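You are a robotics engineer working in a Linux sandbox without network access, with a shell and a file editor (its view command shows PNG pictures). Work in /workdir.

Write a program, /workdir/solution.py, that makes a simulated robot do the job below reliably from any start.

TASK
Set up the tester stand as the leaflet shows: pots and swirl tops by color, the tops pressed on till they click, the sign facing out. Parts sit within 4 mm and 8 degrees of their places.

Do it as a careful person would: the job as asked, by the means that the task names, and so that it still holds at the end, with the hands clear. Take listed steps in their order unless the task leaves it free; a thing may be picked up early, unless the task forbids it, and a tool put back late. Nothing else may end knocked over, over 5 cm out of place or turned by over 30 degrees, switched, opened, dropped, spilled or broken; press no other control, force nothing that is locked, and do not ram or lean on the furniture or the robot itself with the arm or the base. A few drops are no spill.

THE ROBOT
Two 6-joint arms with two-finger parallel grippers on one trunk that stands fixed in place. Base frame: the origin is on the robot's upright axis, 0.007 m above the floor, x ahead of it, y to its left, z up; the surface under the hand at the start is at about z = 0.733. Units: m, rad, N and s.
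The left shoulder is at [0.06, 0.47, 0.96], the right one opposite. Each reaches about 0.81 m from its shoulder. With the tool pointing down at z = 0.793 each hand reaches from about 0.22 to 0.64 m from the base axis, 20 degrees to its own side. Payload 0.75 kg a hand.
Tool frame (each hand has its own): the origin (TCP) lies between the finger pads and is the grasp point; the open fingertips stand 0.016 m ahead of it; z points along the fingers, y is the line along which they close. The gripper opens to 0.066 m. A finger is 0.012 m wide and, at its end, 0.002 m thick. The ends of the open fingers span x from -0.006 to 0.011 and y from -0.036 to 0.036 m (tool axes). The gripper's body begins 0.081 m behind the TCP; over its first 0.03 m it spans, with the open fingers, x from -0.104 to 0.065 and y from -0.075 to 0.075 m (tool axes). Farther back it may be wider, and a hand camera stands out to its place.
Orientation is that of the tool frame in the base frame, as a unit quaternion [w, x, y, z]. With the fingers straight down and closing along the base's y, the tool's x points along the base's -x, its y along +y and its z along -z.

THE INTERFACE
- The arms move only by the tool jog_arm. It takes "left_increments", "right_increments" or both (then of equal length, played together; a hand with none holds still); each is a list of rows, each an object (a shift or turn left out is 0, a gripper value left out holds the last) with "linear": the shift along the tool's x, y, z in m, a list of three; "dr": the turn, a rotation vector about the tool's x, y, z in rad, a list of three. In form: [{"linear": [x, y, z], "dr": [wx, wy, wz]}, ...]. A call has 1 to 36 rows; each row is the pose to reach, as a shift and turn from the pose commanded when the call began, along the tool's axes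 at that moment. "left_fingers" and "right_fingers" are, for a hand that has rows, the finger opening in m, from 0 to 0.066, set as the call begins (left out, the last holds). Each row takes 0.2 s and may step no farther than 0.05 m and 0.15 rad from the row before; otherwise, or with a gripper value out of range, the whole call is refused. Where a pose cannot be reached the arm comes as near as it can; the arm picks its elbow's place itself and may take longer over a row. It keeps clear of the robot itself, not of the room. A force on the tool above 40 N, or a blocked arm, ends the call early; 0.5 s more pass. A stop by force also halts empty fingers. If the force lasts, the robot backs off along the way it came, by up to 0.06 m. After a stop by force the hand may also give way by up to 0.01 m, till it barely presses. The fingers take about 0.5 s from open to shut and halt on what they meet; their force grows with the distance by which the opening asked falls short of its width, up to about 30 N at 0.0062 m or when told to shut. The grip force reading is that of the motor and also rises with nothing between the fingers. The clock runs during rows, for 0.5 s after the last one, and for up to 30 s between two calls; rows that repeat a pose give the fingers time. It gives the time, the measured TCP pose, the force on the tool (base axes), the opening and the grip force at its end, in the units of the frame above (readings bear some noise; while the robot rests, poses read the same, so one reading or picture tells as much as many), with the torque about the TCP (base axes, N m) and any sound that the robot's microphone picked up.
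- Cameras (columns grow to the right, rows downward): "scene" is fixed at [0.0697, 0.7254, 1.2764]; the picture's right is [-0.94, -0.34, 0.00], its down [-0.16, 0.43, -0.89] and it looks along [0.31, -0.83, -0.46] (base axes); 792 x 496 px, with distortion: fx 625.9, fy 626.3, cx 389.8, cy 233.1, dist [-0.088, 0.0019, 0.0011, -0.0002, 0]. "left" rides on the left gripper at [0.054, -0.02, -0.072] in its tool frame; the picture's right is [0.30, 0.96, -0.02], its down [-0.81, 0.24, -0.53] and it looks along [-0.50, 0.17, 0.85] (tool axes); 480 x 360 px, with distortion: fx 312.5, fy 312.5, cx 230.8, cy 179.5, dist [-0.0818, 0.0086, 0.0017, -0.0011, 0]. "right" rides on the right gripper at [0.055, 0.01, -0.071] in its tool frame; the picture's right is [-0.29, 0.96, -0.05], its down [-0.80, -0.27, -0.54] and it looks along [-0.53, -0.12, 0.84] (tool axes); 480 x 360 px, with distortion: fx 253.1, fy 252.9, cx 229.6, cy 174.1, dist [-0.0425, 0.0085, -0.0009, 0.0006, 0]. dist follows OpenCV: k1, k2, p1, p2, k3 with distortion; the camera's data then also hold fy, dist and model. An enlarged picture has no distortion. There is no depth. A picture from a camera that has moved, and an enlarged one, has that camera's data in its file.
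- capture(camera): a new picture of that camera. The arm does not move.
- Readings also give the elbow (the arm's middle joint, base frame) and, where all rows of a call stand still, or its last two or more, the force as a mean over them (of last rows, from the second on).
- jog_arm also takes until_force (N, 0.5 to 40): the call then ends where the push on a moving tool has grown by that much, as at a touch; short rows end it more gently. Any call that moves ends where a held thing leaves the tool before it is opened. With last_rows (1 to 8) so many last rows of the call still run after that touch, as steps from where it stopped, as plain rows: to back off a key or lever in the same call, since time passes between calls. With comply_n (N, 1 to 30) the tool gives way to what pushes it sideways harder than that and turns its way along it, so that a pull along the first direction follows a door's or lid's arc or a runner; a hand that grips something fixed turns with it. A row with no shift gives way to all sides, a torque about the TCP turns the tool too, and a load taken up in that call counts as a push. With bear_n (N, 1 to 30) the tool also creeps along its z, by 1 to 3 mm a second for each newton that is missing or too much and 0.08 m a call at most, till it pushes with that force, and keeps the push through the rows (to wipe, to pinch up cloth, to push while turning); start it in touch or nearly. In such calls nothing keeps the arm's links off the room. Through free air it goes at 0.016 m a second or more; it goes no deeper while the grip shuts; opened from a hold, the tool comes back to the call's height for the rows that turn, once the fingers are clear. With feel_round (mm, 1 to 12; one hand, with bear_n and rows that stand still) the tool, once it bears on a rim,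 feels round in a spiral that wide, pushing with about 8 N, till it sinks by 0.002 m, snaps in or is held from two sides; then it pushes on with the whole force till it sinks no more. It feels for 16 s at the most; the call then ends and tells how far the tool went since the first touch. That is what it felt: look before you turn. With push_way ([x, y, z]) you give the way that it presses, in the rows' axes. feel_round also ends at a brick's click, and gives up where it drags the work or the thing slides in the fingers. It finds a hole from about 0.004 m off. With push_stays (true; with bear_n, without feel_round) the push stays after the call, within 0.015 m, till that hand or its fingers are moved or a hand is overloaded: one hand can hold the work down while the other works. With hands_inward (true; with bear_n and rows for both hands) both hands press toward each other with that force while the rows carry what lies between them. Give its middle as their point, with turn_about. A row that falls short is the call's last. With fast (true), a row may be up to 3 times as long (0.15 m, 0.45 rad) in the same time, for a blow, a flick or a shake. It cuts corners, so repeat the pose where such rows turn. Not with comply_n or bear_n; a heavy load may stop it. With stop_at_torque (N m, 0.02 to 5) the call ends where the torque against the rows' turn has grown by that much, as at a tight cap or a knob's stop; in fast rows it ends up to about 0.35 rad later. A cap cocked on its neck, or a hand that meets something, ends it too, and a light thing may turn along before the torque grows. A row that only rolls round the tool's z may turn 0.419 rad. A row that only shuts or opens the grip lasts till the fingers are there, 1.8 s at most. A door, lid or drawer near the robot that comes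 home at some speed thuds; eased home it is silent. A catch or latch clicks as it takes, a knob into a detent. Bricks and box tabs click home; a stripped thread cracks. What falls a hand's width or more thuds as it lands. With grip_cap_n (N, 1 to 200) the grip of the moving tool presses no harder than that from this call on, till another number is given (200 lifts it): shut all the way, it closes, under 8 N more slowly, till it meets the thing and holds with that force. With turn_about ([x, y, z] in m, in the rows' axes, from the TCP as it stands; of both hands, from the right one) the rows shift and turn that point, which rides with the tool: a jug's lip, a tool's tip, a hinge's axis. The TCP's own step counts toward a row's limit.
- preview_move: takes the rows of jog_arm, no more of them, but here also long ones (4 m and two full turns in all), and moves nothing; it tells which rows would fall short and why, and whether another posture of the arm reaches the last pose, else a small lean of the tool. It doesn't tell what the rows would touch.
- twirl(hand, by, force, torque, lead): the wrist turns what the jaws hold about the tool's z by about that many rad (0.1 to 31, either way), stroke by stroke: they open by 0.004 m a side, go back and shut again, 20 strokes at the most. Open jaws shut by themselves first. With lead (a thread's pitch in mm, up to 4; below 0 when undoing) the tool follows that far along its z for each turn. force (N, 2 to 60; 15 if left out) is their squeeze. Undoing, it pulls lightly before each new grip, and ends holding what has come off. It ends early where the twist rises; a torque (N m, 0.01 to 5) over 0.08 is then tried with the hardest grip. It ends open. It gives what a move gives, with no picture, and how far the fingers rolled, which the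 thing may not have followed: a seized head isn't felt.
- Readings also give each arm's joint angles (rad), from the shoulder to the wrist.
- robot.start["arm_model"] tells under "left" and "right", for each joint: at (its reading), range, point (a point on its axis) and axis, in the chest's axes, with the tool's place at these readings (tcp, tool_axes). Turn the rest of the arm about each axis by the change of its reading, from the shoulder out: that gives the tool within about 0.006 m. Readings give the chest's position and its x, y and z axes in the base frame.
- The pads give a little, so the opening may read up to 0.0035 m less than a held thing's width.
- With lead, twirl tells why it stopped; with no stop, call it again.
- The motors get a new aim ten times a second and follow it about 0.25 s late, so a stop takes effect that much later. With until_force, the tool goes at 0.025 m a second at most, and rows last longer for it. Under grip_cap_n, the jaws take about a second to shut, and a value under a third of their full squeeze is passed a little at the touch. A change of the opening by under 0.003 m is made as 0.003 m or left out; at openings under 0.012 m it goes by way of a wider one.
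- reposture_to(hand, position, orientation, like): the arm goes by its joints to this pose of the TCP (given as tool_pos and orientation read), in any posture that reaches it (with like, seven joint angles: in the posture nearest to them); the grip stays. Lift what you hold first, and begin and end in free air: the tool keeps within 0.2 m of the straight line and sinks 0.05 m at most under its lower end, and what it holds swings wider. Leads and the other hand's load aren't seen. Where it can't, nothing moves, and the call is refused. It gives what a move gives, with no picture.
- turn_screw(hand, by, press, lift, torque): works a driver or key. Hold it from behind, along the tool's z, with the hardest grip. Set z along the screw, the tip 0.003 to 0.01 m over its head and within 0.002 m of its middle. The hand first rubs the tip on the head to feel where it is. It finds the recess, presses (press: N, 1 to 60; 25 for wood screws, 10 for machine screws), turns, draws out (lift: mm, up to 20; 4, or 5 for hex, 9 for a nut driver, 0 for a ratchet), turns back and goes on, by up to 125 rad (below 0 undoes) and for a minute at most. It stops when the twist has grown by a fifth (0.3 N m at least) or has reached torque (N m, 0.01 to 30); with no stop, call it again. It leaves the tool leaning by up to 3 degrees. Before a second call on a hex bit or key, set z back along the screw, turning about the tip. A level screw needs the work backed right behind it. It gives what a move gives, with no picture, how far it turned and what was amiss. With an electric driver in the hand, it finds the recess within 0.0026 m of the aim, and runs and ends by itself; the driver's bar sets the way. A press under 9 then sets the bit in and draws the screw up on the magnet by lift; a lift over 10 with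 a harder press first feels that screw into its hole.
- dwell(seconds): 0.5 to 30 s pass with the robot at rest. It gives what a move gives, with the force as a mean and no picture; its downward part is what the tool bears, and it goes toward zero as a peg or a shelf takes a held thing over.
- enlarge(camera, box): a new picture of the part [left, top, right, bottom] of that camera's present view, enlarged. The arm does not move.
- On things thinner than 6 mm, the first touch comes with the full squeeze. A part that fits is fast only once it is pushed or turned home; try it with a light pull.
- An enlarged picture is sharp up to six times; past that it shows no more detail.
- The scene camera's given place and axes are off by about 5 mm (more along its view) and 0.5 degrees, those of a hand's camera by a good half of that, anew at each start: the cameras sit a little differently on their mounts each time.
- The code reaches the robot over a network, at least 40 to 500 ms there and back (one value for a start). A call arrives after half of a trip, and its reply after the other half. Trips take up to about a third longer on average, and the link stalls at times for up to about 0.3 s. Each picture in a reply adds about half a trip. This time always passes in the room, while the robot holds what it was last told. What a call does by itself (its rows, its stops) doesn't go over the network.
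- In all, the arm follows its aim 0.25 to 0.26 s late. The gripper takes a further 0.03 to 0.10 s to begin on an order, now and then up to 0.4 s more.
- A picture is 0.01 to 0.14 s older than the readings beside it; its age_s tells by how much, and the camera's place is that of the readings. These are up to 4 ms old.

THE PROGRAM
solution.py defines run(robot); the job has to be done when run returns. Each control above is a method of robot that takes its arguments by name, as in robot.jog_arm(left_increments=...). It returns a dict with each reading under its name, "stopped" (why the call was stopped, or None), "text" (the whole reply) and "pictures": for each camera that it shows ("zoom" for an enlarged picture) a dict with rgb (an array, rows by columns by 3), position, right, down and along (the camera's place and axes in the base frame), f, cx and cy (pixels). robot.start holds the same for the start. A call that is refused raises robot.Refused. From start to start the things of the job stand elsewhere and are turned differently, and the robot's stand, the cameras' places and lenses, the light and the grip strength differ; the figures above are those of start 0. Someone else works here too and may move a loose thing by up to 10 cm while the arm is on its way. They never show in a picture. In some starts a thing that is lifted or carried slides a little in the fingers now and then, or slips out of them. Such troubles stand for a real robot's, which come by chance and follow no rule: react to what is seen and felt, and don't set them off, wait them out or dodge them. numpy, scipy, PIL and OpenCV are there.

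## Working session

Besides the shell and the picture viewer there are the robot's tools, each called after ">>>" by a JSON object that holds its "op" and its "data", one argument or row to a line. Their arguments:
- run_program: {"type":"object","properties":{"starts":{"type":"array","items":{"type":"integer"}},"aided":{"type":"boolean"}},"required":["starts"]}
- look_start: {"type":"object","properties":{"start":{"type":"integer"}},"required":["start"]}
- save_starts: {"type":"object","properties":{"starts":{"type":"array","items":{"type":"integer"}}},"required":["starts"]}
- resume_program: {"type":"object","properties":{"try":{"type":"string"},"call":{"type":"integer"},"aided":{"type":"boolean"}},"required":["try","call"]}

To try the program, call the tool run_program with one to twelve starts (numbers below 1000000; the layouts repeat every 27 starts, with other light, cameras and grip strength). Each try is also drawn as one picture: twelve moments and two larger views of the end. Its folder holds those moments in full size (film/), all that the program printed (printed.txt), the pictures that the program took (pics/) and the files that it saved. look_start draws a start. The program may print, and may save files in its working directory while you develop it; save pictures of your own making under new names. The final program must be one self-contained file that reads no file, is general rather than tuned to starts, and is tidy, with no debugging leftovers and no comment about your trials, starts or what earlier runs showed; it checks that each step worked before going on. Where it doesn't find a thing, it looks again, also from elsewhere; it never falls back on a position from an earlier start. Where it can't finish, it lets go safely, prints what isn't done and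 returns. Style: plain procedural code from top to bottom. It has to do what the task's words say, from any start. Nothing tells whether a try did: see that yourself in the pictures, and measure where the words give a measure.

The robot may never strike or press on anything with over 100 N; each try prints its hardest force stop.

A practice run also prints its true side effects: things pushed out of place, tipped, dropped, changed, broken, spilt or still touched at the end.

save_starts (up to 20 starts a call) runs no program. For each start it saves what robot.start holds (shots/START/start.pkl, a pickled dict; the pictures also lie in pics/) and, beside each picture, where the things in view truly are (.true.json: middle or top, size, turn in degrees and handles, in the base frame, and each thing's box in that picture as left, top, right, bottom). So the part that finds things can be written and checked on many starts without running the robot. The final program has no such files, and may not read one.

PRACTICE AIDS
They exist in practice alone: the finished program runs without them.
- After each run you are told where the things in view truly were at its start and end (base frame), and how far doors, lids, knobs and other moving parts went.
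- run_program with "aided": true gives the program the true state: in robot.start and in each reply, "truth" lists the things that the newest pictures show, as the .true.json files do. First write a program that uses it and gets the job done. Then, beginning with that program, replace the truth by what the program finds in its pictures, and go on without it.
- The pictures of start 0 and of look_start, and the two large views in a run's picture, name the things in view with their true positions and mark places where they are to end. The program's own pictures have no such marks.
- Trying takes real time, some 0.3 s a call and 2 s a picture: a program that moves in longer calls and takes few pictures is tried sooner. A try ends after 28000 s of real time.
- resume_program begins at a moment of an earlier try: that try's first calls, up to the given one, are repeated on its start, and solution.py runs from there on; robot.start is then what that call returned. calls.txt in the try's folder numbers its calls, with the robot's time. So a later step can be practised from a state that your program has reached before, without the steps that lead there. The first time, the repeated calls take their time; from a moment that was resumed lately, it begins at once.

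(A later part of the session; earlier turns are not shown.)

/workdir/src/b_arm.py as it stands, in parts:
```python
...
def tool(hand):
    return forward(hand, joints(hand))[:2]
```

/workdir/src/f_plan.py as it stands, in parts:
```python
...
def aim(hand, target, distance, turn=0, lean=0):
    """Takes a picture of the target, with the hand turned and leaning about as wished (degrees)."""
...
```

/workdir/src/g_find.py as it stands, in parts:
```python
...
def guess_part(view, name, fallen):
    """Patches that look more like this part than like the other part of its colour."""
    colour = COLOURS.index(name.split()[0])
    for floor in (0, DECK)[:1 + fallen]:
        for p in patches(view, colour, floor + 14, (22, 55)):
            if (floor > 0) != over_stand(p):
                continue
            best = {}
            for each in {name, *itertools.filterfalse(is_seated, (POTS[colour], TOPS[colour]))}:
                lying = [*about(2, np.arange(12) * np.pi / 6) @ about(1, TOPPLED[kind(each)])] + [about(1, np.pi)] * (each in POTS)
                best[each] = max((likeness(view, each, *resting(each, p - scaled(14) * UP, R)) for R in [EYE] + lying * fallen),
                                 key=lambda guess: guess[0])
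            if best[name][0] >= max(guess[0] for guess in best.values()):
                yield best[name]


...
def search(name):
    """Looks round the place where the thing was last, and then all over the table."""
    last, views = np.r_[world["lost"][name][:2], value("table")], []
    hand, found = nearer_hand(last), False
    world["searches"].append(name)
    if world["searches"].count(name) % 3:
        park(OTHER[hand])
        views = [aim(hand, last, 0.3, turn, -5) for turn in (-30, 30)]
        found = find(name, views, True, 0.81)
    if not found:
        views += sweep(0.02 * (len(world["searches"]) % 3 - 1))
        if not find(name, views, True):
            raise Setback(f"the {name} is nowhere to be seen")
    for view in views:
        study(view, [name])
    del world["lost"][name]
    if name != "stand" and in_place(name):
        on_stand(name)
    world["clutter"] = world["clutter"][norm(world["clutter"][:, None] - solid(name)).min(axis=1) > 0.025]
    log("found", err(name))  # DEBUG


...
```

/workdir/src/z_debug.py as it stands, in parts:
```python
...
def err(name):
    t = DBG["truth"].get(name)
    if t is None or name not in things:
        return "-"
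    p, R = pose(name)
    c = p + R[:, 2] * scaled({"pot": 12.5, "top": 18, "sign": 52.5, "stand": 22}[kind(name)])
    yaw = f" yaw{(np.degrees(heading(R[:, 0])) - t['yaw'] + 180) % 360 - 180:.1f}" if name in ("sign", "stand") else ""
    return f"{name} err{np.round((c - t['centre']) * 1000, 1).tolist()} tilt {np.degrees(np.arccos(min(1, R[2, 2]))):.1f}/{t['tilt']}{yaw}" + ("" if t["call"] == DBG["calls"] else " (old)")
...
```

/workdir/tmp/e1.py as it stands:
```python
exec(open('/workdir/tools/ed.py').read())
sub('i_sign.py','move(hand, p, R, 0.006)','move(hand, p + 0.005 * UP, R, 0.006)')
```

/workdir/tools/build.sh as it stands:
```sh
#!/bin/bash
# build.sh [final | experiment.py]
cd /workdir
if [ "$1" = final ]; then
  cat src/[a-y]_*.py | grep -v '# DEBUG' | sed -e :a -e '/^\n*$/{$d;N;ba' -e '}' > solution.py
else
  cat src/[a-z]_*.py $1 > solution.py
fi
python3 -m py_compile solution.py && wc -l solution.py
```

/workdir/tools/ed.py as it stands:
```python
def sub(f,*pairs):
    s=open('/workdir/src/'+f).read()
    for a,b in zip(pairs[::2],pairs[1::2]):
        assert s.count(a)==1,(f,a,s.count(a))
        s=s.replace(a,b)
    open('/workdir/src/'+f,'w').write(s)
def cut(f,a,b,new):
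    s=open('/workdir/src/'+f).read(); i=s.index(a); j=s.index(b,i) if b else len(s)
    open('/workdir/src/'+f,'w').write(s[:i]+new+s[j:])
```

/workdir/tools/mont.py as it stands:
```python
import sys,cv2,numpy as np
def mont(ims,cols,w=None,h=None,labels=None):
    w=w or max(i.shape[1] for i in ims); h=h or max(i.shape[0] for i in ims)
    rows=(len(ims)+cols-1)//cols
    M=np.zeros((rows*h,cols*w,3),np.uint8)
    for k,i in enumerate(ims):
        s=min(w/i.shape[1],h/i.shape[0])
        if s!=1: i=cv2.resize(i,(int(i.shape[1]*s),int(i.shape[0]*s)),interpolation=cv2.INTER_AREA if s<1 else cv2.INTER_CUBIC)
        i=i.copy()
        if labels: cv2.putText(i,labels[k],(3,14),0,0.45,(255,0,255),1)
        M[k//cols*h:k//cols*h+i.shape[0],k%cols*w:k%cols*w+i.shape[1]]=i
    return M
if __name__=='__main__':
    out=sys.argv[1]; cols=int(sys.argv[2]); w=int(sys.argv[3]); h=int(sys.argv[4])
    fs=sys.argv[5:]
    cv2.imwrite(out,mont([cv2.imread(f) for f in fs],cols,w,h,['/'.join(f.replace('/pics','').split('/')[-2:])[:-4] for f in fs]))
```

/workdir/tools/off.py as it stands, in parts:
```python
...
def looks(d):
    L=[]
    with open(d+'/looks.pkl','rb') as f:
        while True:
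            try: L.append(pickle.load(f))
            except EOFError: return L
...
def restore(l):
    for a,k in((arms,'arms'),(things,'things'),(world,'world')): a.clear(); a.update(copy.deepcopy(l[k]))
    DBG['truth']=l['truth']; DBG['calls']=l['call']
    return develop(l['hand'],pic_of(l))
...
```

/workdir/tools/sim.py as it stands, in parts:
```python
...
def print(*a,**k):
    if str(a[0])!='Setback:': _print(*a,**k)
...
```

```bash
cd /workdir && sed -n 175,274p src/e_see.py; grep -n '"level"' src/*.py | cut -c1-140
```

```text
    place, outward normal, colour, roughness."""
    drawn, labels = draw(view)
    rows = [np.zeros((0, 7))]
    for each in drawn:
        if each["name"] == name and each["rough"] and showing[each["colour"]]:
            for hull, polygon in zip(each["hulls"], each["polygons"]):
                sides = np.roll(polygon, -1, axis=0) - polygon
                run = np.r_[0, np.cumsum(norm(sides))]
                marks = np.arange(1, run[-1] - 0.5, max(3, run[-1] / 64))
                along = sides[np.searchsorted(run, marks, "right") - 1]
                normals = along[:, ::-1] * [1, -1] / norm(along)[:, None] * (1 if each["level"] else -1)
                points = np.transpose([np.interp(marks, run, np.r_[column, column[0]]) for column in hull.T])
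                rows.append(np.c_[points, normals, np.tile([each["colour"], each["rough"]], (len(marks), 1))])
    rows = np.vstack(rows)
    pixels = project(view, pose(view["camera"], view["posture"]), rows[:, :3])[0]
    probes = pixels + np.multiply.outer([-2.5, -1.3, 1.6, 3], rows[:, 3:5])
    shown = pixels_at(labels, probes, 0)
    own = np.array([each["name"] == name and each["level"] > 0 for each in drawn])
    white = np.array([each["level"] == 0 for each in drawn])
    hidden = pixels_at(view["black"] & (kind(name) != "fingers"), probes[1:], True).any(axis=0)
    rows = rows[own[shown[:2]].all(axis=0) & white[shown[2:]].all(axis=0) & ~hidden]
    return rows[:, :3], rows[:, 3:5], rows[:, 5].astype(int), rows[:, 6]


def edges(view, pixels, normals, colours, striped, reach):
    """How far out along each normal the colour really ends, and whether it does."""
    steps = np.arange(-reach - 4, reach + 4.1, 0.5)
    lines = np.float32(pixels[:, None] + steps[:, None] * normals[:, None])
    tint = sum(cv2.remap(view["tints"][each], lines, None, cv2.INTER_LINEAR) * (colours == each)[:, None]
               for each in set(colours))
    tint[striped] = np.maximum.accumulate(tint[striped, ::-1], axis=1)[:, ::-1]
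    drop = (tint[:, 5:-11] - 1.6 * tint[:, 12:-4]) * (1 - 0.4 * np.abs(steps[8:-8]) / reach)
    offsets, between = steps[drop.argmax(axis=1) + 8], steps[1:] - 0.25
    slope = np.minimum(np.diff(cv2.remap(view["shade"], lines, None, cv2.INTER_LINEAR)), 0) ** 2 + 1e-9
    for _ in range(3):
        weights = slope * np.clip(2.5 - np.abs(between - offsets[:, None]), 0, 1)
        offsets = weights @ between / weights.sum(axis=1)
    return offsets, drop.max(axis=1) > 0.06


def sight(view, name, may_move=False):
    """Fits the thing's outline to the picture and, if it fits, takes that into the filter."""
    scores, shifts, areas = match(view, name)
    note(view, name, score=np.average(scores, weights=areas))  # DEBUG
    if np.sum(scores > 0.55) < np.clip(np.sum(areas > 0.0002), 1, 2):
        return False
    believe("blur", -0.2, [0.3])
    before, firm = world["mean"], world["cov"].copy()
    doubt(name, things[name]["slack"])
    loose, fits = world["cov"], False
    for reach in (0, 8, 6, 4, 3, 3):
        points, normals, colours, rough = outline(view, name, scores > 0.5)
        if len(points) < 14:
            fits = False
            break
        lens, axes, camera_twist = frame(view["camera"], view["posture"])
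        origin, _, twist = frame(name, view["posture"])
        pixels, depth = project(view, (lens, axes), points)
        sigma = np.hypot(1, rough * view["f"][0] / depth)
        if reach:
            reach = int(reach * max(1, 0.6 * MM * view["f"][0] / np.median(depth)))
            miss, found = edges(view, pixels, normals, colours, rough > 2 * MM, reach)
            weights = found / (1 + (miss / np.maximum(0.6 * sigma, reach / 4)) ** 2) / sigma ** 2
            fits = np.average(found & (np.abs(miss) < 1.3 * sigma), weights=sigma ** -2) > 0.6
            note(view, name, pixels=pixels, normals=normals, miss=miss, found=found, sigma=sigma, points=points)  # DEBUG
        else:
            miss, weights = np.sum(normals * shifts[colours], axis=1), 0.05 / sigma ** 2
        slopes = np.c_[normals * view["f"], -np.sum(normals * (pixels - view["centre"]), axis=1)] @ axes.T / depth[:, None]
        growth = np.sum(slopes * (points - origin), axis=1) / value("size") * (name in SHAPES)
        G = np.c_[slopes, np.cross(points, slopes), growth, np.ones(len(points))]
        A = np.vstack([twist - camera_twist] + [np.eye(len(before))[world["slots"][key]] for key in ("size", "blur")])
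        information, pull = G.T * weights @ G, G.T * weights @ (miss + G @ A @ (world["mean"] - before))
        gains = [cov @ A.T @ np.linalg.inv(np.eye(8) + information @ A @ cov @ A.T) for cov in (firm, loose)]
        world["mean"] = before + gains[1] @ pull
    world.update(mean=before, cov=firm)
    if not fits:  # what is on the stand may show too little outline; then its colour in the right place will do
        pixel = norm(pose(name, view["posture"])[0] - pose(view["camera"], view["posture"])[0]) / view["f"][0]
        return ("stand" in (name, things[name]["on"]) and np.average(scores, weights=areas) > 0.86
                and np.average(norm(shifts), weights=areas) * pixel < 2.5 * MM)
    moved = bool(pull @ A @ (gains[1] - gains[0]) @ pull > 16)
    note(view, name, chi=pull @ A @ (gains[1] - gains[0]) @ pull)  # DEBUG
    if moved and not may_move:
        return False
    cov = (firm, loose)[moved]
    cov = cov - gains[moved] @ information @ A @ cov
    world.update(mean=before + gains[moved] @ pull, cov=(cov + cov.T) / 2)
    return True


def study(view, wanted):
    """Takes in the wanted things, and others that have kept their places; gives the names of those seen."""
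    believe(view["camera"], 0, things[view["camera"]]["slack"])
    others = [name for name in SHAPES if name not in wanted and not is_seated(name)]
    return [name for name in [*wanted, *others] if name in things and sight(view, name, name in wanted)]


def snap(hand):
    return develop(hand, world["robot"].capture(camera=hand)["pictures"][hand])


src/e_see.py:16:    return {"colour": colour, "level": level, "rough": rough * MM, "hulls": hulls}
src/e_see.py:151:    level, colour = (np.array([each[key] for each in drawn], np.float32)[labels] for key in ("level", "colour"))
src/e_see.py:152:    mine = [each["level"] > 0 and name in (each["name"], things[each["name"]]["on"]) for each in drawn]
src/e_see.py:185:                normals = along[:, ::-1] * [1, -1] / norm(along)[:, None] * (1 if each["level"] else -1)
src/e_see.py:192:    own = np.array([each["name"] == name and each["level"] > 0 for each in drawn])
src/e_see.py:193:    white = np.array([each["level"] == 0 for each in drawn])
src/g_find.py:6:    known = grow(np.array([each["level"] > 0 for each in drawn])[labels], 3) | view["black"]
```

```bash
cd /workdir && python3 - <<'E'
exec(open('tools/ed.py').read())
sub('g_find.py',
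'''    """Patches that look more like this part than like the other part of its colour."""
''','''    """Patches that look more like this part than like the other of its colour, which counts for less if it is
    known to be elsewhere."""
''',
'if best[name][0] >= max(guess[0] for guess in best.values()):','if best[name][0] >= max(guess[0] - 0.05 * (each in things) for each, guess in best.items()):',
'views = [aim(hand, last, 0.3, turn, -5) for turn in (-30, 30)]','views = [aim(hand, last, 0.3, turn, lean) for turn, lean in ((-30, -5), (30, 15))]')
E
tools/build.sh
```

```text
1767 solution.py
```

>>> {"op": "run_program", "data": {
  "starts": [63,64,57,90,82,83],
  "aided": true
}}

```text
start 63: the program ran to its end; ended at 594 s after 403 calls; force stops 0; side effects: none; picture: runs/033_start63/film.png
truly, at the start (base frame, m): tester stand middle [0.461, 0.071, 0.771], turned 33.0 degrees; red tester pot middle [0.525, -0.285, 0.761], turned -27.0 degrees; orange tester pot middle [0.505, -0.215, 0.761], turned -14.0 degrees; yellow tester pot middle [0.344, -0.16, 0.761], turned 120.0 degrees; green tester pot middle [0.341, 0.296, 0.761], turned -54.0 degrees; blue tester pot middle [0.575, 0.287, 0.761], turned -172.0 degrees; tester sign middle [0.641, -0.265, 0.809], turned -90.0 degrees; red swirl top middle [0.574, 0.432, 0.767], turned -88.0 degrees; orange swirl top middle [0.41, 0.368, 0.767], turned -81.0 degrees; yellow swirl top middle [0.413, 0.258, 0.767], turned -80.0 degrees; green swirl top middle [0.7, -0.111, 0.767], turned -71.0 degrees; blue swirl top middle [0.412, -0.197, 0.767], turned 109.0 degrees; shelf divider middle [0.405, -0.463, 0.776], turned -92.0 degrees; glue stick pack middle [0.523, -0.425,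 0.794], turned -91.0 degrees; shelf divider middle [0.404, -0.501, 0.776], turned -92.0 degrees
truly, at the end (base frame, m): tester stand middle [0.461, 0.071, 0.771], turned 33.0 degrees; red tester pot middle [0.365, -0.002, 0.788], turned 9.0 degrees; orange tester pot middle [0.415, 0.031, 0.788], turned 9.0 degrees; yellow tester pot middle [0.466, 0.064, 0.788], turned -23.0 degrees; green tester pot middle [0.515, 0.096, 0.788], turned -4.0 degrees; blue tester pot middle [0.565, 0.13, 0.788], turned -169.0 degrees; tester sign middle [0.436, 0.107, 0.829], turned 33.0 degrees; red swirl top middle [0.365, -0.002, 0.815], turned -96.0 degrees; orange swirl top middle [0.415, 0.031, 0.815], turned -56.0 degrees; yellow swirl top middle [0.466, 0.064, 0.815], turned -63.0 degrees; green swirl top middle [0.515, 0.096, 0.815], turned 89.0 degrees; blue swirl top middle [0.565, 0.13, 0.815], turned -154.0 degrees; shelf divider middle [0.405, -0.463, 0.776], turned -92.0 degrees; shelf divider middle [0.404, -0.501, 0.776], turned -92.0 degrees; shelf divider middle [0.351, -0.55, 0.774], turned -85.0 degrees; tape pack middle [0.487, -0.531, 0.786], turned -116.0 degrees
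The tester stand is set up.

start 64: the program ran to its end; ended at 621 s after 385 calls; force stops 0; side effects: none; picture: runs/033_start64/film.png
truly, at the start (base frame, m): tester stand middle [0.423, -0.075, 0.764], turned -16.0 degrees; red tester pot middle [0.362, -0.38, 0.754], turned 120.0 degrees; orange tester pot middle [0.487, -0.363, 0.754], turned -73.0 degrees; yellow tester pot middle [0.438, 0.224, 0.754], turned -92.0 degrees; green tester pot middle [0.552, 0.066, 0.754], turned -60.0 degrees; blue tester pot middle [0.56, 0.142, 0.754], turned -107.0 degrees; tester sign middle [0.597, -0.451, 0.8], turned -102.0 degrees; red swirl top middle [0.472, -0.421, 0.76], turned -66.0 degrees; orange swirl top middle [0.389, -0.267, 0.76], turned 110.0 degrees; yellow swirl top middle [0.529, 0.24, 0.76], turned -1.0 degrees; green swirl top middle [0.613, 0.201, 0.76], turned 41.0 degrees; blue swirl top middle [0.574, -0.355, 0.76], turned -83.0 degrees
truly, at the end (base frame, m): tester stand middle [0.423, -0.075, 0.764], turned -16.0 degrees; red tester pot middle [0.31, -0.052, 0.78], turned 132.0 degrees; orange tester pot middle [0.365, -0.067, 0.78], turned -64.0 degrees; yellow tester pot middle [0.421, -0.083, 0.78], turned -42.0 degrees; green tester pot middle [0.476, -0.098, 0.78], turned -73.0 degrees; blue tester pot middle [0.531, -0.114, 0.78], turned -153.0 degrees; tester sign middle [0.434, -0.033, 0.82], turned -16.0 degrees; red swirl top middle [0.31, -0.052, 0.805], turned -72.0 degrees; orange swirl top middle [0.365, -0.067, 0.805], turned 96.0 degrees; yellow swirl top middle [0.421, -0.083, 0.805], turned -61.0 degrees; green swirl top middle [0.476, -0.098, 0.805], turned 43.0 degrees; blue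 swirl top middle [0.531, -0.114, 0.806], turned -13.0 degrees; shelf divider middle [0.303, -0.604, 0.773], turned -107.0 degrees; glue stick pack middle [0.445, -0.597, 0.786], turned -113.0 degrees; shelf divider middle [0.332, -0.645, 0.773], turned -102.0 degrees; shelf divider middle [0.323, -0.687, 0.773], turned -102.0 degrees
The tester stand is set up.

start 57: the program ran to its end; ended at 705 s after 414 calls; force stops 0; side effects: none; picture: runs/033_start57/film.png
truly, at the start (base frame, m): tester stand middle [0.491, -0.059, 0.758], turned 17.0 degrees; red tester pot middle [0.386, -0.334, 0.748], turned -13.0 degrees; orange tester pot middle [0.504, 0.1, 0.748], turned 171.0 degrees; yellow tester pot middle [0.357, -0.219, 0.748], turned -86.0 degrees; green tester pot middle [0.583, -0.302, 0.748], turned -104.0 degrees; blue tester pot middle [0.56, 0.27, 0.748], turned -27.0 degrees; tester sign middle [0.706, -0.296, 0.797], turned -92.0 degrees; red swirl top middle [0.587, 0.159, 0.753], turned 90.0 degrees; orange swirl top middle [0.552, -0.201, 0.753], turned 93.0 degrees; yellow swirl top middle [0.338, 0.133, 0.753], turned -95.0 degrees; green swirl top middle [0.419, 0.211, 0.753], turned 2.0 degrees; blue swirl top middle [0.647, -0.241, 0.753], turned 152.0 degrees; shelf divider middle [0.503, -0.5, 0.764], turned -88.0 degrees; glue stick pack middle [0.609, -0.485, 0.778], turned -85.0 degrees; shelf divider middle [0.506, -0.552, 0.764], turned -88.0 degrees; crayon box middle [0.67, -0.43, 0.782], turned -139.0 degrees
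truly, at the end (base frame, m): tester stand middle [0.49, -0.059, 0.758], turned 17.0 degrees; red tester pot middle [0.375, -0.102, 0.775], turned 14.0 degrees; orange tester pot middle [0.434, -0.084, 0.775], turned 142.0 degrees; yellow tester pot middle [0.493, -0.067, 0.775], turned -80.0 degrees; green tester pot middle [0.551, -0.049, 0.775], turned -81.0 degrees; blue tester pot middle [0.611, -0.031, 0.775], turned -72.0 degrees; tester sign middle [0.476, -0.012, 0.818], turned 17.0 degrees; red swirl top middle [0.375, -0.102, 0.803], turned 55.0 degrees; orange swirl top middle [0.434, -0.084, 0.803], turned 110.0 degrees; yellow swirl top middle [0.493, -0.067, 0.803], turned -116.0 degrees; green swirl top middle [0.551, -0.049, 0.803], turned -26.0 degrees; blue swirl top middle [0.611, -0.031, 0.803], turned 155.0 degrees; shelf divider middle [0.503, -0.5, 0.764], turned -88.0 degrees; shelf divider middle [0.506, -0.552, 0.764], turned -88.0 degrees; shelf divider middle [0.508, -0.594, 0.764], turned -88.0 degrees; glue stick pack middle [0.609, -0.485, 0.778], turned -85.0 degrees
Setback: the yellow pot is not where it was
The tester stand is set up.

start 90: the program ran to its end; ended at 1012 s after 667 calls; force stops 0; side effects: none; picture: runs/033_start90/film.png
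truly, at the start (base frame, m): tester stand middle [0.461, 0.071, 0.771], turned 33.0 degrees; red tester pot middle [0.525, -0.285, 0.761], turned -27.0 degrees; orange tester pot middle [0.505, -0.215, 0.761], turned -14.0 degrees; yellow tester pot middle [0.344, -0.16, 0.761], turned 120.0 degrees; green tester pot middle [0.341, 0.296, 0.761], turned -54.0 degrees; blue tester pot middle [0.575, 0.287, 0.761], turned -172.0 degrees; tester sign middle [0.641, -0.265, 0.809], turned -90.0 degrees; red swirl top middle [0.574, 0.432, 0.767], turned -88.0 degrees; orange swirl top middle [0.41, 0.368, 0.767], turned -81.0 degrees; yellow swirl top middle [0.413, 0.258, 0.767], turned -80.0 degrees; green swirl top middle [0.7, -0.111, 0.767], turned -71.0 degrees; blue swirl top middle [0.412, -0.197, 0.767], turned 109.0 degrees; glue stick pack middle [0.523, -0.425, 0.794], turned -91.0 degrees; shelf divider middle [0.405, -0.463, 0.776], turned -92.0 degrees
truly, at the end (base frame, m): tester stand middle [0.461, 0.071, 0.771], turned 33.0 degrees; red tester pot middle [0.365, -0.001, 0.788], turned 9.0 degrees; orange tester pot middle [0.415, 0.031, 0.788], turned 10.0 degrees; yellow tester pot middle [0.466, 0.064, 0.788], turned -23.0 degrees; green tester pot middle [0.515, 0.097, 0.788], turned -3.0 degrees; blue tester pot middle [0.566, 0.13, 0.788], turned -172.0 degrees; tester sign middle [0.702, -0.264, 0.75], turned -90.0 degrees; red swirl top middle [0.365, -0.001, 0.815], turned -91.0 degrees; orange swirl top middle [0.415, 0.031, 0.815], turned -57.0 degrees; yellow swirl top middle [0.466, 0.064, 0.815], turned -60.0 degrees; green swirl top middle [0.515, 0.097, 0.815], turned 87.0 degrees; blue swirl top middle [0.566, 0.13, 0.815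], turned -151.0 degrees; shelf divider middle [0.405, -0.463, 0.776], turned -92.0 degrees; shelf divider middle [0.404, -0.501, 0.776], turned -92.0 degrees; shelf divider middle [0.351, -0.55, 0.774], turned -85.0 degrees; tape pack middle [0.487, -0.531, 0.786], turned -116.0 degrees
Setback: the sign is not where it was
Setback: the sign is nowhere to be seen
Setback: the sign is nowhere to be seen
Setback: the sign is nowhere to be seen
Setback: the sign is nowhere to be seen
Setback: the sign is nowhere to be seen
Setback: the sign is nowhere to be seen
Setback: the sign is nowhere to be seen
Setback: the sign is nowhere to be seen
Setback: the sign is nowhere to be seen
Not done: sign

start 82: the program ran to its end; ended at 609 s after 377 calls; force stops 0; side effects: none; picture: runs/033_start82/film.png
truly, at the start (base frame, m): tester stand middle [0.489, 0.054, 0.763], turned -111.0 degrees; red tester pot middle [0.683, -0.146, 0.753], turned 126.0 degrees; orange tester pot middle [0.396, -0.265, 0.753], turned 113.0 degrees; yellow tester pot middle [0.322, 0.135, 0.753], turned -130.0 degrees; green tester pot middle [0.552, 0.287, 0.753], turned -134.0 degrees; blue tester pot middle [0.427, -0.139, 0.753], turned -77.0 degrees; tester sign middle [0.673, -0.24, 0.799], turned -92.0 degrees; red swirl top middle [0.484, 0.306, 0.759], turned -159.0 degrees; orange swirl top middle [0.625, 0.231, 0.759], turned 147.0 degrees; yellow swirl top middle [0.515, -0.233, 0.759], turned -37.0 degrees; green swirl top middle [0.453, 0.349, 0.759], turned 169.0 degrees; blue swirl top middle [0.617, -0.095, 0.759], turned -102.0 degrees; shelf divider middle [0.445, -0.438, 0.769], turned -92.0 degrees; glue stick pack middle [0.563, -0.393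, 0.786], turned -132.0 degrees
truly, at the end (base frame, m): tester stand middle [0.489, 0.054, 0.763], turned -111.0 degrees; red tester pot middle [0.523, 0.164, 0.779], turned -168.0 degrees; orange tester pot middle [0.502, 0.111, 0.779], turned 135.0 degrees; yellow tester pot middle [0.481, 0.057, 0.779], turned -139.0 degrees; green tester pot middle [0.461, 0.003, 0.779], turned -164.0 degrees; blue tester pot middle [0.439, -0.049, 0.779], turned -74.0 degrees; tester sign middle [0.528, 0.038, 0.819], turned -111.0 degrees; red swirl top middle [0.523, 0.164, 0.804], turned 144.0 degrees; orange swirl top middle [0.502, 0.111, 0.804], turned 115.0 degrees; yellow swirl top middle [0.481, 0.057, 0.804], turned 90.0 degrees; green swirl top middle [0.461, 0.003, 0.804], turned 152.0 degrees; blue swirl top middle [0.439, -0.049, 0.804], turned -72.0 degrees; shelf divider middle [0.445, -0.438, 0.769], turned -92.0 degrees; shelf divider middle [0.444, -0.476, 0.769], turned -92.0 degrees; shelf divider middle [0.443, -0.514, 0.769], turned -92.0 degrees; tape pack middle [0.547, -0.494, 0.78], turned -120.0 degrees
Setback: the orange pot is not where it was
The tester stand is set up.

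start 83: the program ran to its end; ended at 701 s after 487 calls; force stops 0; side effects: none; picture: runs/033_start83/film.png
truly, at the start (base frame, m): tester stand middle [0.486, 0.054, 0.77], turned -161.0 degrees; red tester pot middle [0.565, 0.224, 0.761], turned 18.0 degrees; orange tester pot middle [0.644, -0.112, 0.761], turned -151.0 degrees; yellow tester pot middle [0.447, 0.168, 0.761], turned -171.0 degrees; green tester pot middle [0.575, -0.206, 0.761], turned 105.0 degrees; blue tester pot middle [0.352, -0.128, 0.761], turned 74.0 degrees; tester sign middle [0.69, -0.189, 0.807], turned -80.0 degrees; red swirl top middle [0.306, 0.256, 0.766], turned 135.0 degrees; orange swirl top middle [0.415, -0.27, 0.766], turned -89.0 degrees; yellow swirl top middle [0.341, 0.176, 0.766], turned 43.0 degrees; green swirl top middle [0.469, -0.084, 0.766], turned -139.0 degrees; blue swirl top middle [0.384, 0.281, 0.766], turned 28.0 degrees; glue stick pack middle [0.587, -0.387, 0.792], turned -55.0 degrees; shelf divider middle [0.51, -0.428, 0.778], turned -80.0 degrees
truly, at the end (base frame, m): tester stand middle [0.486, 0.054, 0.77], turned -161.0 degrees; red tester pot middle [0.595, 0.101, 0.787], turned -19.0 degrees; orange tester pot middle [0.539, 0.081, 0.787], turned -107.0 degrees; yellow tester pot middle [0.483, 0.062, 0.787], turned -163.0 degrees; green tester pot middle [0.427, 0.043, 0.787], turned 133.0 degrees; blue tester pot middle [0.371, 0.023, 0.787], turned 83.0 degrees; tester sign middle [0.5, 0.013, 0.828], turned -161.0 degrees; red swirl top middle [0.595, 0.101, 0.813], turned -89.0 degrees; orange swirl top middle [0.539, 0.081, 0.813], turned -66.0 degrees; yellow swirl top middle [0.483,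 0.062, 0.813], turned 63.0 degrees; green swirl top middle [0.427, 0.043, 0.813], turned -127.0 degrees; blue swirl top middle [0.371, 0.023, 0.813], turned 50.0 degrees; shelf divider middle [0.51, -0.428, 0.778], turned -80.0 degrees; shelf divider middle [0.525, -0.51, 0.778], turned -80.0 degrees; shelf divider middle [0.55, -0.462, 0.778], turned -79.0 degrees; glue stick pack middle [0.587, -0.387, 0.792], turned -55.0 degrees
Setback: the left arm was stopped: stopped in row 4 (left hand): the held thing left the tool; the commanded pose is now the measured one
Setback: the right arm was stopped: stopped in row 4 (right hand): the held thing left the tool; the commanded pose is now the measured one
Setback: the sign did not go into its slot
The tester stand is set up.
```

```bash
cd /workdir && for s in 90 63; do grep -A8 "plan green top" runs/033_start$s/out.txt | cut -c1-170; done; cat > tmp/t.py <<'E'
exec(open('/workdir/tools/off.py').read())
for d in ('033_start90','032_start63','033_start63'):
    L=looks('runs/'+d); last=None
    for l in L:
        t=l['truth'].get('sign')
        if t and t['call']==l['call'] and 150<l['call']<260:
            restore(l); print(d,l['call'],t['centre'],t['tilt'],t['yaw'],err('sign'),np.round(tool('right')[0],3))
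E
python3 tmp/t.py | cut -c1-170; n=$(grep "plan green top" runs/033_start90/out.txt | sed 's/.*#\([0-9]*\)\].*/\1/' | head -1); awk -v n=$n '$1>=n && $1<=n+18' runs/033_start90/moves.txt | cut -c1-170
```

```text
[311 #215] plan green top ('right', np.float64(0.9599310885968813)) 27 [ 0.32  -0.09   0.747] [27.777  1.684] 38.224586180314496
[323 #218] look green top err[2.4, 1.0, -0.8] tilt 0.0/0 True 0.91 chi3; []
[326 #221] servo ok 3 [-0.4  1.2  0.3] turn [-0.1 -0.5 -0. ] F [-4.  -3.4  2.5]
[326 #222] look green top err[2.5, 1.0, -0.7] tilt 0.0/0 True 0.91 chi0; []
[328 #224] servo ok 2 [0.1 0.8 0.8] turn [ 0.1 -0.9 -0.2] F [-4.4 -3.3  2.3]
[331 #227] look green top err[3.8, 1.0, -1.9] tilt 1.6/1 True 0.93 chi3; []
[338 #229] look green top err[2.6, 1.9, -1.2] tilt 0.4/2 True 0.91 chi2; ['stand']
[340 #232] servo ok 3 [ 0.1 -1.  -1. ] turn [ 0.9 -0.7 -0.5] F [-1.7 -1.8  1.3]
[345 #236] look green top err[2.6, 0.8, -0.6] tilt 0.0/0 True 0.89 chi0; ['stand']
[345 #236] plan green top ('left', np.float64(0.3490658503988659)) 1 [0.518 0.097 0.796] [0.614 0.15 ] 4.7634994459791695
[356 #239] look green top err[2.4, 1.6, -0.8] tilt 0.0/0 True 0.91 chi4; []
[359 #241] servo ok 2 [ 0.1 -0.5  2.2] turn [-0.7 -0.   0. ] F [-0.7  0.4  1.4]
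[359 #242] look green top err[2.4, 1.7, -0.8] tilt 0.0/0 True 0.92 chi1; []
[361 #244] servo ok 2 [-0.2 -0.8  0.4] turn [-0.5  0.  -0.1] F [ 0.6 -0.9  1.4]
[364 #247] look green top err[2.1, 2.1, -1.2] tilt 0.5/1 True 0.92 chi2; []
[369 #249] look stand err[2.2, 1.0, -0.6] tilt 0.0/0 yaw0.1 True 0.94 chi2; green pot err[2.5, 1.7, -0.6] tilt 0.2/0 True 0.94 chi1; green top err[0.8, 2.2, 0.2] tilt 0.4
[374 #254] servo ok 5 [0.3 0.5 0.1] turn [-0.1 -0.   0.1] F [ 0.9  0.2 -0.7]
[375 #255] servo ok 1 [ 0.7  0.1 -0.6] turn [-0.1 -0.4 -0.1] F [-2.   0.5  1. ]
[288 #198] plan green top ('right', np.float64(0.9599310885968813)) 25 [ 0.32  -0.09   0.747] [14.959  1.682] 25.425630984429002
[300 #201] look green top err[2.4, -0.1, -1.3] tilt 0.0/0 True 0.90 chi1; []
[301 #202] servo ok 1 [ 1.2  0.2 -4.8] turn [ 0.  -0.8 -0.3] F [-2.6 -2.8  1.3]
[301 #203] look green top err[2.3, -0.0, -1.1] tilt 0.0/0 True 0.91 chi6; []
[311 #214] servo ok 11 [ 0.1 -0.2  0.8] turn [ 0.2 -0.3 -0.2] F [ 1.3  0.2 -1.1]
[315 #217] look green top err[2.9, -0.3, -2.5] tilt 1.6/0 True 0.93 chi2; []
[321 #219] look green top err[2.2, 0.9, -1.0] tilt 0.2/1 True 0.93 chi0; ['stand']
[324 #222] servo ok 3 [ 0.  -0.2  0. ] turn [ 0.9 -0.7 -0.6] F [-2.1 -2.   1.4]
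[328 #226] look green top err[2.6, 0.9, -0.9] tilt 0.0/0 True 0.89 chi0; ['stand']
[328 #226] plan green top ('left', np.float64(0.3490658503988659)) 1 [0.518 0.097 0.795] [0.646 0.15 ] 4.795867284260569
[340 #229] look green top err[2.5, 1.3, -0.9] tilt 0.0/0 True 0.92 chi1; []
[343 #232] servo ok 3 [ 0.5 -1.4  1.5] turn [-0.6 -0.1 -0. ] F [ 3.  -5.7 -2.6]
[343 #233] look green top err[2.5, 1.5, -0.9] tilt 0.0/0 True 0.93 chi1; []
[345 #235] servo ok 2 [ 0.7  0.1 -0.6] turn [-0.1 -0.1  0.1] F [-0.2  1.2  0.6]
[348 #238] look green top err[1.8, 1.6, -1.5] tilt 0.4/1 True 0.93 chi1; []
[354 #240] look stand err[2.4, 0.2, -0.8] tilt 0.0/0 yaw0.0 True 0.95 chi1; green pot err[2.7, 0.3, -0.8] tilt 0.1/0 True 0.95 chi0; green top err[1.5, 1.1, 0.0] tilt 0.3
[360 #247] servo ok 7 [ 0.3 -0.5  1.1] turn [-0.2  0.1  0. ] F [ 1.9 -1.1 -1.1]
[362 #250] servo FAILED 3 [-1.5  2.2 -3.8] turn [0.4 0.5 0.3] F [ 0.7 -1.1  8.3]
033_start90 155 [0.641, -0.265, 0.809] 0 -90.0 sign err[4.3, 1.1, -2.8] tilt 0.7/0 yaw1.0 [ 0.364 -0.007  0.856]
033_start90 157 [0.641, -0.265, 0.809] 0 -90.0 sign err[4.3, 1.1, -2.8] tilt 0.7/0 yaw1.0 [ 0.414 -0.196  0.799]
033_start90 160 [0.641, -0.265, 0.809] 0 -90.0 sign err[4.3, 1.1, -2.8] tilt 0.7/0 yaw1.0 [ 0.415 -0.196  0.777]
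033_start90 166 [0.641, -0.265, 0.809] 0 -90.0 sign err[4.3, 1.1, -2.8] tilt 0.7/0 yaw1.0 [ 0.413 -0.197  0.794]
033_start90 168 [0.641, -0.265, 0.809] 0 -90.0 sign err[4.3, 1.1, -2.8] tilt 0.7/0 yaw1.0 [ 0.318 -0.092  0.784]
033_start90 175 [0.641, -0.265, 0.809] 0 -90.0 sign err[4.0, 1.0, -2.8] tilt 0.7/0 yaw1.0 [ 0.321 -0.091  0.822]
033_start90 178 [0.641, -0.265, 0.809] 0 -90.0 sign err[3.8, 1.0, -2.8] tilt 0.7/0 yaw1.0 [ 0.308 -0.441  1.007]
033_start90 181 [0.641, -0.265, 0.809] 0 -90.0 sign err[4.2, 1.2, -2.8] tilt 0.7/0 yaw1.0 [ 0.309 -0.441  1.007]
033_start90 188 [0.641, -0.265, 0.809] 0 -90.0 sign err[4.3, 1.2, -2.7] tilt 0.7/0 yaw1.0 [ 0.309 -0.441  1.008]
033_start90 190 [0.641, -0.265, 0.809] 0 -90.0 sign err[4.3, 1.2, -2.7] tilt 0.7/0 yaw1.0 [ 0.309 -0.441  1.008]
033_start90 201 [0.641, -0.265, 0.809] 0 -90.0 sign err[4.3, 1.0, -2.6] tilt 0.7/0 yaw1.0 [ 0.309 -0.441  1.008]
033_start90 203 [0.641, -0.265, 0.809] 0 -90.0 sign err[4.4, 1.0, -2.6] tilt 0.7/0 yaw1.0 [ 0.309 -0.441  1.008]
033_start90 215 [0.641, -0.265, 0.809] 0 -90.0 sign err[4.4, 1.0, -2.6] tilt 0.7/0 yaw1.0 [ 0.309 -0.441  1.008]
033_start90 218 [0.702, -0.264, 0.751] 91 -90.0 sign err[-56.6, -0.0, 55.4] tilt 0.7/91 yaw1.0 [ 0.701 -0.11   0.796]
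033_start90 222 [0.702, -0.264, 0.75] 90 -90.0 sign err[-57.0, -0.1, 56.5] tilt 0.7/90 yaw1.0 [ 0.703 -0.111  0.773]
033_start90 227 [0.702, -0.264, 0.75] 90 -90.0 sign err[-57.0, -0.1, 56.6] tilt 0.8/90 yaw1.0 [ 0.702 -0.112  0.791]
033_start90 229 [0.702, -0.264, 0.75] 90 -90.0 sign err[-57.0, -0.1, 56.6] tilt 0.8/90 yaw1.0 [ 0.32  -0.091  0.786]
033_start90 236 [0.702, -0.264, 0.75] 90 -90.0 sign err[-57.0, -0.1, 56.6] tilt 0.8/90 yaw1.0 [ 0.318 -0.11   0.81 ]
033_start90 239 [0.702, -0.264, 0.75] 90 -90.0 sign err[-57.1, -0.1, 56.6] tilt 0.8/90 yaw1.0 [ 0.309 -0.439  1.009]
033_start90 242 [0.702, -0.264, 0.75] 90 -90.0 sign err[-57.0, -0.1, 56.5] tilt 0.8/90 yaw1.0 [ 0.309 -0.439  1.008]
033_start90 247 [0.702, -0.264, 0.75] 90 -90.0 sign err[-57.0, -0.1, 56.5] tilt 0.8/90 yaw1.0 [ 0.309 -0.439  1.008]
033_start90 249 [0.702, -0.264, 0.75] 90 -90.0 sign err[-57.0, -0.1, 56.6] tilt 0.8/90 yaw1.0 [ 0.309 -0.439  1.008]
032_start63 152 [0.641, -0.265, 0.809] 0 -90.0 sign err[3.5, 0.3, -2.9] tilt 0.4/0 yaw0.9 [ 0.319 -0.093  0.783]
032_start63 158 [0.641, -0.265, 0.809] 0 -90.0 sign err[3.4, 0.2, -2.9] tilt 0.4/0 yaw0.9 [ 0.321 -0.092  0.822]
032_start63 161 [0.641, -0.265, 0.809] 0 -90.0 sign err[3.3, 0.2, -3.0] tilt 0.4/0 yaw0.9 [ 0.308 -0.442  1.007]
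032_start63 164 [0.641, -0.265, 0.809] 0 -90.0 sign err[3.3, 0.2, -3.0] tilt 0.4/0 yaw0.9 [ 0.308 -0.441  1.007]
032_start63 172 [0.641, -0.265, 0.809] 0 -90.0 sign err[3.4, 0.2, -2.9] tilt 0.4/0 yaw0.9 [ 0.308 -0.442  1.007]
032_start63 174 [0.641, -0.265, 0.809] 0 -90.0 sign err[3.4, 0.2, -2.9] tilt 0.4/0 yaw0.9 [ 0.308 -0.442  1.007]
032_start63 185 [0.641, -0.265, 0.809] 0 -90.0 sign err[3.4, 0.2, -2.9] tilt 0.4/0 yaw0.9 [ 0.308 -0.442  1.007]
032_start63 187 [0.641, -0.265, 0.809] 0 -90.0 sign err[3.4, 0.2, -2.9] tilt 0.4/0 yaw0.9 [ 0.308 -0.442  1.007]
032_start63 199 [0.641, -0.265, 0.809] 0 -90.0 sign err[3.4, 0.2, -2.9] tilt 0.4/0 yaw0.9 [ 0.308 -0.442  1.007]
032_start63 202 [0.646, -0.261, 0.811] 6 -91.0 sign err[-1.6, -3.8, -4.9] tilt 0.4/6 yaw1.9 [ 0.7   -0.106  0.799]
032_start63 205 [0.702, -0.263, 0.75] 90 -91.0 sign err[-57.4, -1.7, 56.2] tilt 0.4/90 yaw1.9 [ 0.702 -0.11   0.772]
032_start63 214 [0.702, -0.263, 0.75] 90 -91.0 sign err[-57.3, -1.6, 56.4] tilt 0.5/90 yaw1.9 [ 0.701 -0.113  0.789]
032_start63 216 [0.702, -0.263, 0.75] 90 -91.0 sign err[-57.3, -1.6, 56.5] tilt 0.5/90 yaw1.9 [0.517 0.096 0.83 ]
032_start63 225 [0.702, -0.263, 0.75] 90 -91.0 sign err[-57.4, -1.6, 56.4] tilt 0.5/90 yaw1.9 [0.507 0.077 0.854]
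032_start63 228 [0.702, -0.263, 0.75] 90 -91.0 sign err[-57.4, -1.6, 56.3] tilt 0.5/90 yaw1.9 [ 0.309 -0.44   1.007]
032_start63 231 [0.702, -0.263, 0.75] 90 -91.0 sign err[-57.4, -1.6, 56.3] tilt 0.5/90 yaw1.9 [ 0.309 -0.44   1.007]
032_start63 236 [0.702, -0.263, 0.75] 90 -91.0 sign err[-57.4, -1.6, 56.3] tilt 0.5/90 yaw1.9 [ 0.309 -0.44   1.007]
032_start63 238 [0.702, -0.263, 0.75] 90 -91.0 sign err[-57.4, -1.6, 56.3] tilt 0.5/90 yaw1.9 [ 0.309 -0.44   1.007]
032_start63 253 [0.702, -0.263, 0.75] 90 -91.0 sign err[-57.4, -1.5, 56.3] tilt 0.5/90 yaw1.9 [ 0.309 -0.44   1.007]
032_start63 255 [0.702, -0.263, 0.75] 90 -91.0 sign err[-57.4, -1.5, 56.4] tilt 0.5/90 yaw1.9 [ 0.309 -0.44   1.007]
033_start63 151 [0.641, -0.265, 0.809] 0 -90.0 sign err[3.2, -0.0, -3.2] tilt 0.3/0 yaw1.0 [ 0.413 -0.198  0.793]
033_start63 153 [0.641, -0.265, 0.809] 0 -90.0 sign err[3.2, -0.0, -3.2] tilt 0.3/0 yaw1.0 [ 0.318 -0.093  0.783]
033_start63 160 [0.641, -0.265, 0.809] 0 -90.0 sign err[3.1, -0.1, -3.2] tilt 0.3/0 yaw1.0 [ 0.32  -0.092  0.82 ]
033_start63 163 [0.641, -0.265, 0.809] 0 -90.0 sign err[3.1, -0.1, -3.3] tilt 0.3/0 yaw1.0 [ 0.309 -0.44   1.009]
033_start63 166 [0.641, -0.265, 0.809] 0 -90.0 sign err[3.3, 0.0, -3.1] tilt 0.3/0 yaw1.0 [ 0.309 -0.44   1.009]
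033_start63 171 [0.641, -0.265, 0.809] 0 -90.0 sign err[3.4, 0.1, -3.1] tilt 0.3/0 yaw1.0 [ 0.309 -0.44   1.009]
033_start63 173 [0.641, -0.265, 0.809] 0 -90.0 sign err[3.4, 0.1, -3.0] tilt 0.3/0 yaw1.0 [ 0.309 -0.44   1.009]
033_start63 184 [0.641, -0.265, 0.809] 0 -90.0 sign err[3.4, 0.0, -3.0] tilt 0.3/0 yaw1.0 [ 0.309 -0.44   1.009]
033_start63 186 [0.641, -0.265, 0.809] 0 -90.0 sign err[3.4, 0.0, -3.0] tilt 0.3/0 yaw1.0 [ 0.309 -0.44   1.009]
033_start63 198 [0.641, -0.265, 0.809] 0 -90.0 sign err[3.4, 0.0, -3.0] tilt 0.3/0 yaw1.0 [ 0.309 -0.44   1.009]
033_start63 201 [0.641, -0.265, 0.809] 0 -90.0 sign err[3.4, -0.0, -3.0] tilt 0.3/0 yaw1.0 [ 0.7   -0.102  0.792]
033_start63 203 [0.641, -0.265, 0.809] 0 -90.0 sign err[3.6, 0.1, -2.9] tilt 0.3/0 yaw1.0 [ 0.699 -0.101  0.777]
033_start63 217 [0.641, -0.265, 0.809] 0 -90.0 sign err[3.7, 0.1, -2.7] tilt 0.4/0 yaw1.0 [ 0.699 -0.101  0.788]
033_start63 219 [0.641, -0.265, 0.809] 0 -90.0 sign err[3.7, 0.1, -2.7] tilt 0.4/0 yaw1.0 [ 0.32  -0.091  0.784]
033_start63 226 [0.641, -0.265, 0.809] 0 -90.0 sign err[3.7, 0.1, -2.6] tilt 0.4/0 yaw1.0 [ 0.318 -0.111  0.807]
033_start63 229 [0.641, -0.265, 0.809] 0 -90.0 sign err[3.7, 0.1, -2.5] tilt 0.4/0 yaw1.0 [ 0.308 -0.441  1.007]
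033_start63 233 [0.641, -0.265, 0.809] 0 -90.0 sign err[3.7, 0.1, -2.5] tilt 0.4/0 yaw1.0 [ 0.308 -0.441  1.006]
033_start63 238 [0.641, -0.265, 0.809] 0 -90.0 sign err[3.7, 0.1, -2.5] tilt 0.4/0 yaw1.0 [ 0.308 -0.441  1.007]
033_start63 240 [0.641, -0.265, 0.809] 0 -90.0 sign err[3.7, 0.1, -2.5] tilt 0.4/0 yaw1.0 [ 0.308 -0.441  1.007]
216 317.8 left [ 308.7  440.  1007.7] [  7. -10.  -7.  -0.   4.   5.] [ 2.3 -1.4  1.3] 0.0466 0.1 [-0.12 -0.14  1.85  0.    1.43 -0.12]
217 323.2 right [ 700.7 -109.7  796.2] [ -4.  -3. -26.  -5.  -5.   6.] [-3.5 -2.5  2.1] 0.0466 0.0 [ 0.59  1.3   0.68 -0.88  0.36  1.05]
219 324.4 right [ 699.7 -109.5  782.1] [ -8.  -6. -28.  23.  -4. -23.] [-4.1 -2.4  2. ] 0.0466 0.0 [ 0.59  1.33  0.67 -0.91  0.35  1.08]
220 325.4 right [ 700.4 -109.4  771.5] [ -9.  -6. -28.  16.  -5. -12.] [-3.7 -2.9  2.8] 0.0466 0.1 [ 0.59  1.35  0.66 -0.93  0.34  1.1 ]
221 326.3 right [ 702.9 -111.2  773.1] [ -5.  -7. -21. -10.  -1.   9.] [-4.  -3.4  2.5] 0.0466 0.1 [ 0.59  1.36  0.64 -0.91  0.34  1.09]
223 327.5 right [ 702.6 -110.5  760.7] [ -0.  -9. -17.  -6. -11.   8.] [-2.9 -2.7  3. ] 0.0466 0.0 [ 0.59  1.39  0.62 -0.91  0.34  1.08]
224 328.3 right [ 702.4 -110.8  754.7] [ -0.  -8. -24.   6.  -7.  -5.] [-4.4 -3.3  2.3] 0.0466 0.0 [ 0.59  1.4   0.62 -0.93  0.34  1.1 ]
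225 329.6 right [ 702.4 -110.3  755. ] [  0. -23.  -9.   0.   1.  -1.] [0.7 0.6 2.9] 0.0338 32.8 [ 0.59  1.4   0.62 -0.93  0.33  1.1 ]
226 331.4 right [ 702.  -112.   790.9] [  0. -47.   3.  -1.  -7.  -5.] [ 5.3  3.2 -2.7] 0.0338 32.5 [ 0.59  1.32  0.66 -0.82  0.37  0.99]
228 337.5 right [319.6 -91.3 786.7] [  1.   0. -16.   8.  -9.  -6.] [-1.4 -1.6  3.1] 0.0337 32.9 [ 0.7   0.73  2.01 -1.09 -0.72  0.43]
230 338.7 right [319.8 -91.2 776.6] [  0.   1. -15.   7.  -7.  -9.] [-1.2 -1.4  2.1] 0.0337 32.5 [ 0.7   0.76  2.   -1.08 -0.72  0.42]
231 339.7 right [319.2 -90.8 764.8] [ -3.  -3. -15.   0.  -3.  -2.] [-1.3 -0.6  1.8] 0.0337 32.2 [ 0.7   0.8   1.99 -1.07 -0.73  0.4 ]
232 340.4 right [319.7 -90.4 757.6] [ -7.   1. -11.  11. -10. -15.] [-1.7 -1.8  1.3] 0.0337 32.7 [ 0.7   0.82  1.97 -1.07 -0.74  0.39]
233 341.3 right [320.2 -90.8 757.1] [  0. -14.  -7.  -1.  -6.   0.] [-0.5 -0.2 -0.2] 0.0337 32.3 [ 0.7   0.82  1.97 -1.07 -0.73  0.39]
```

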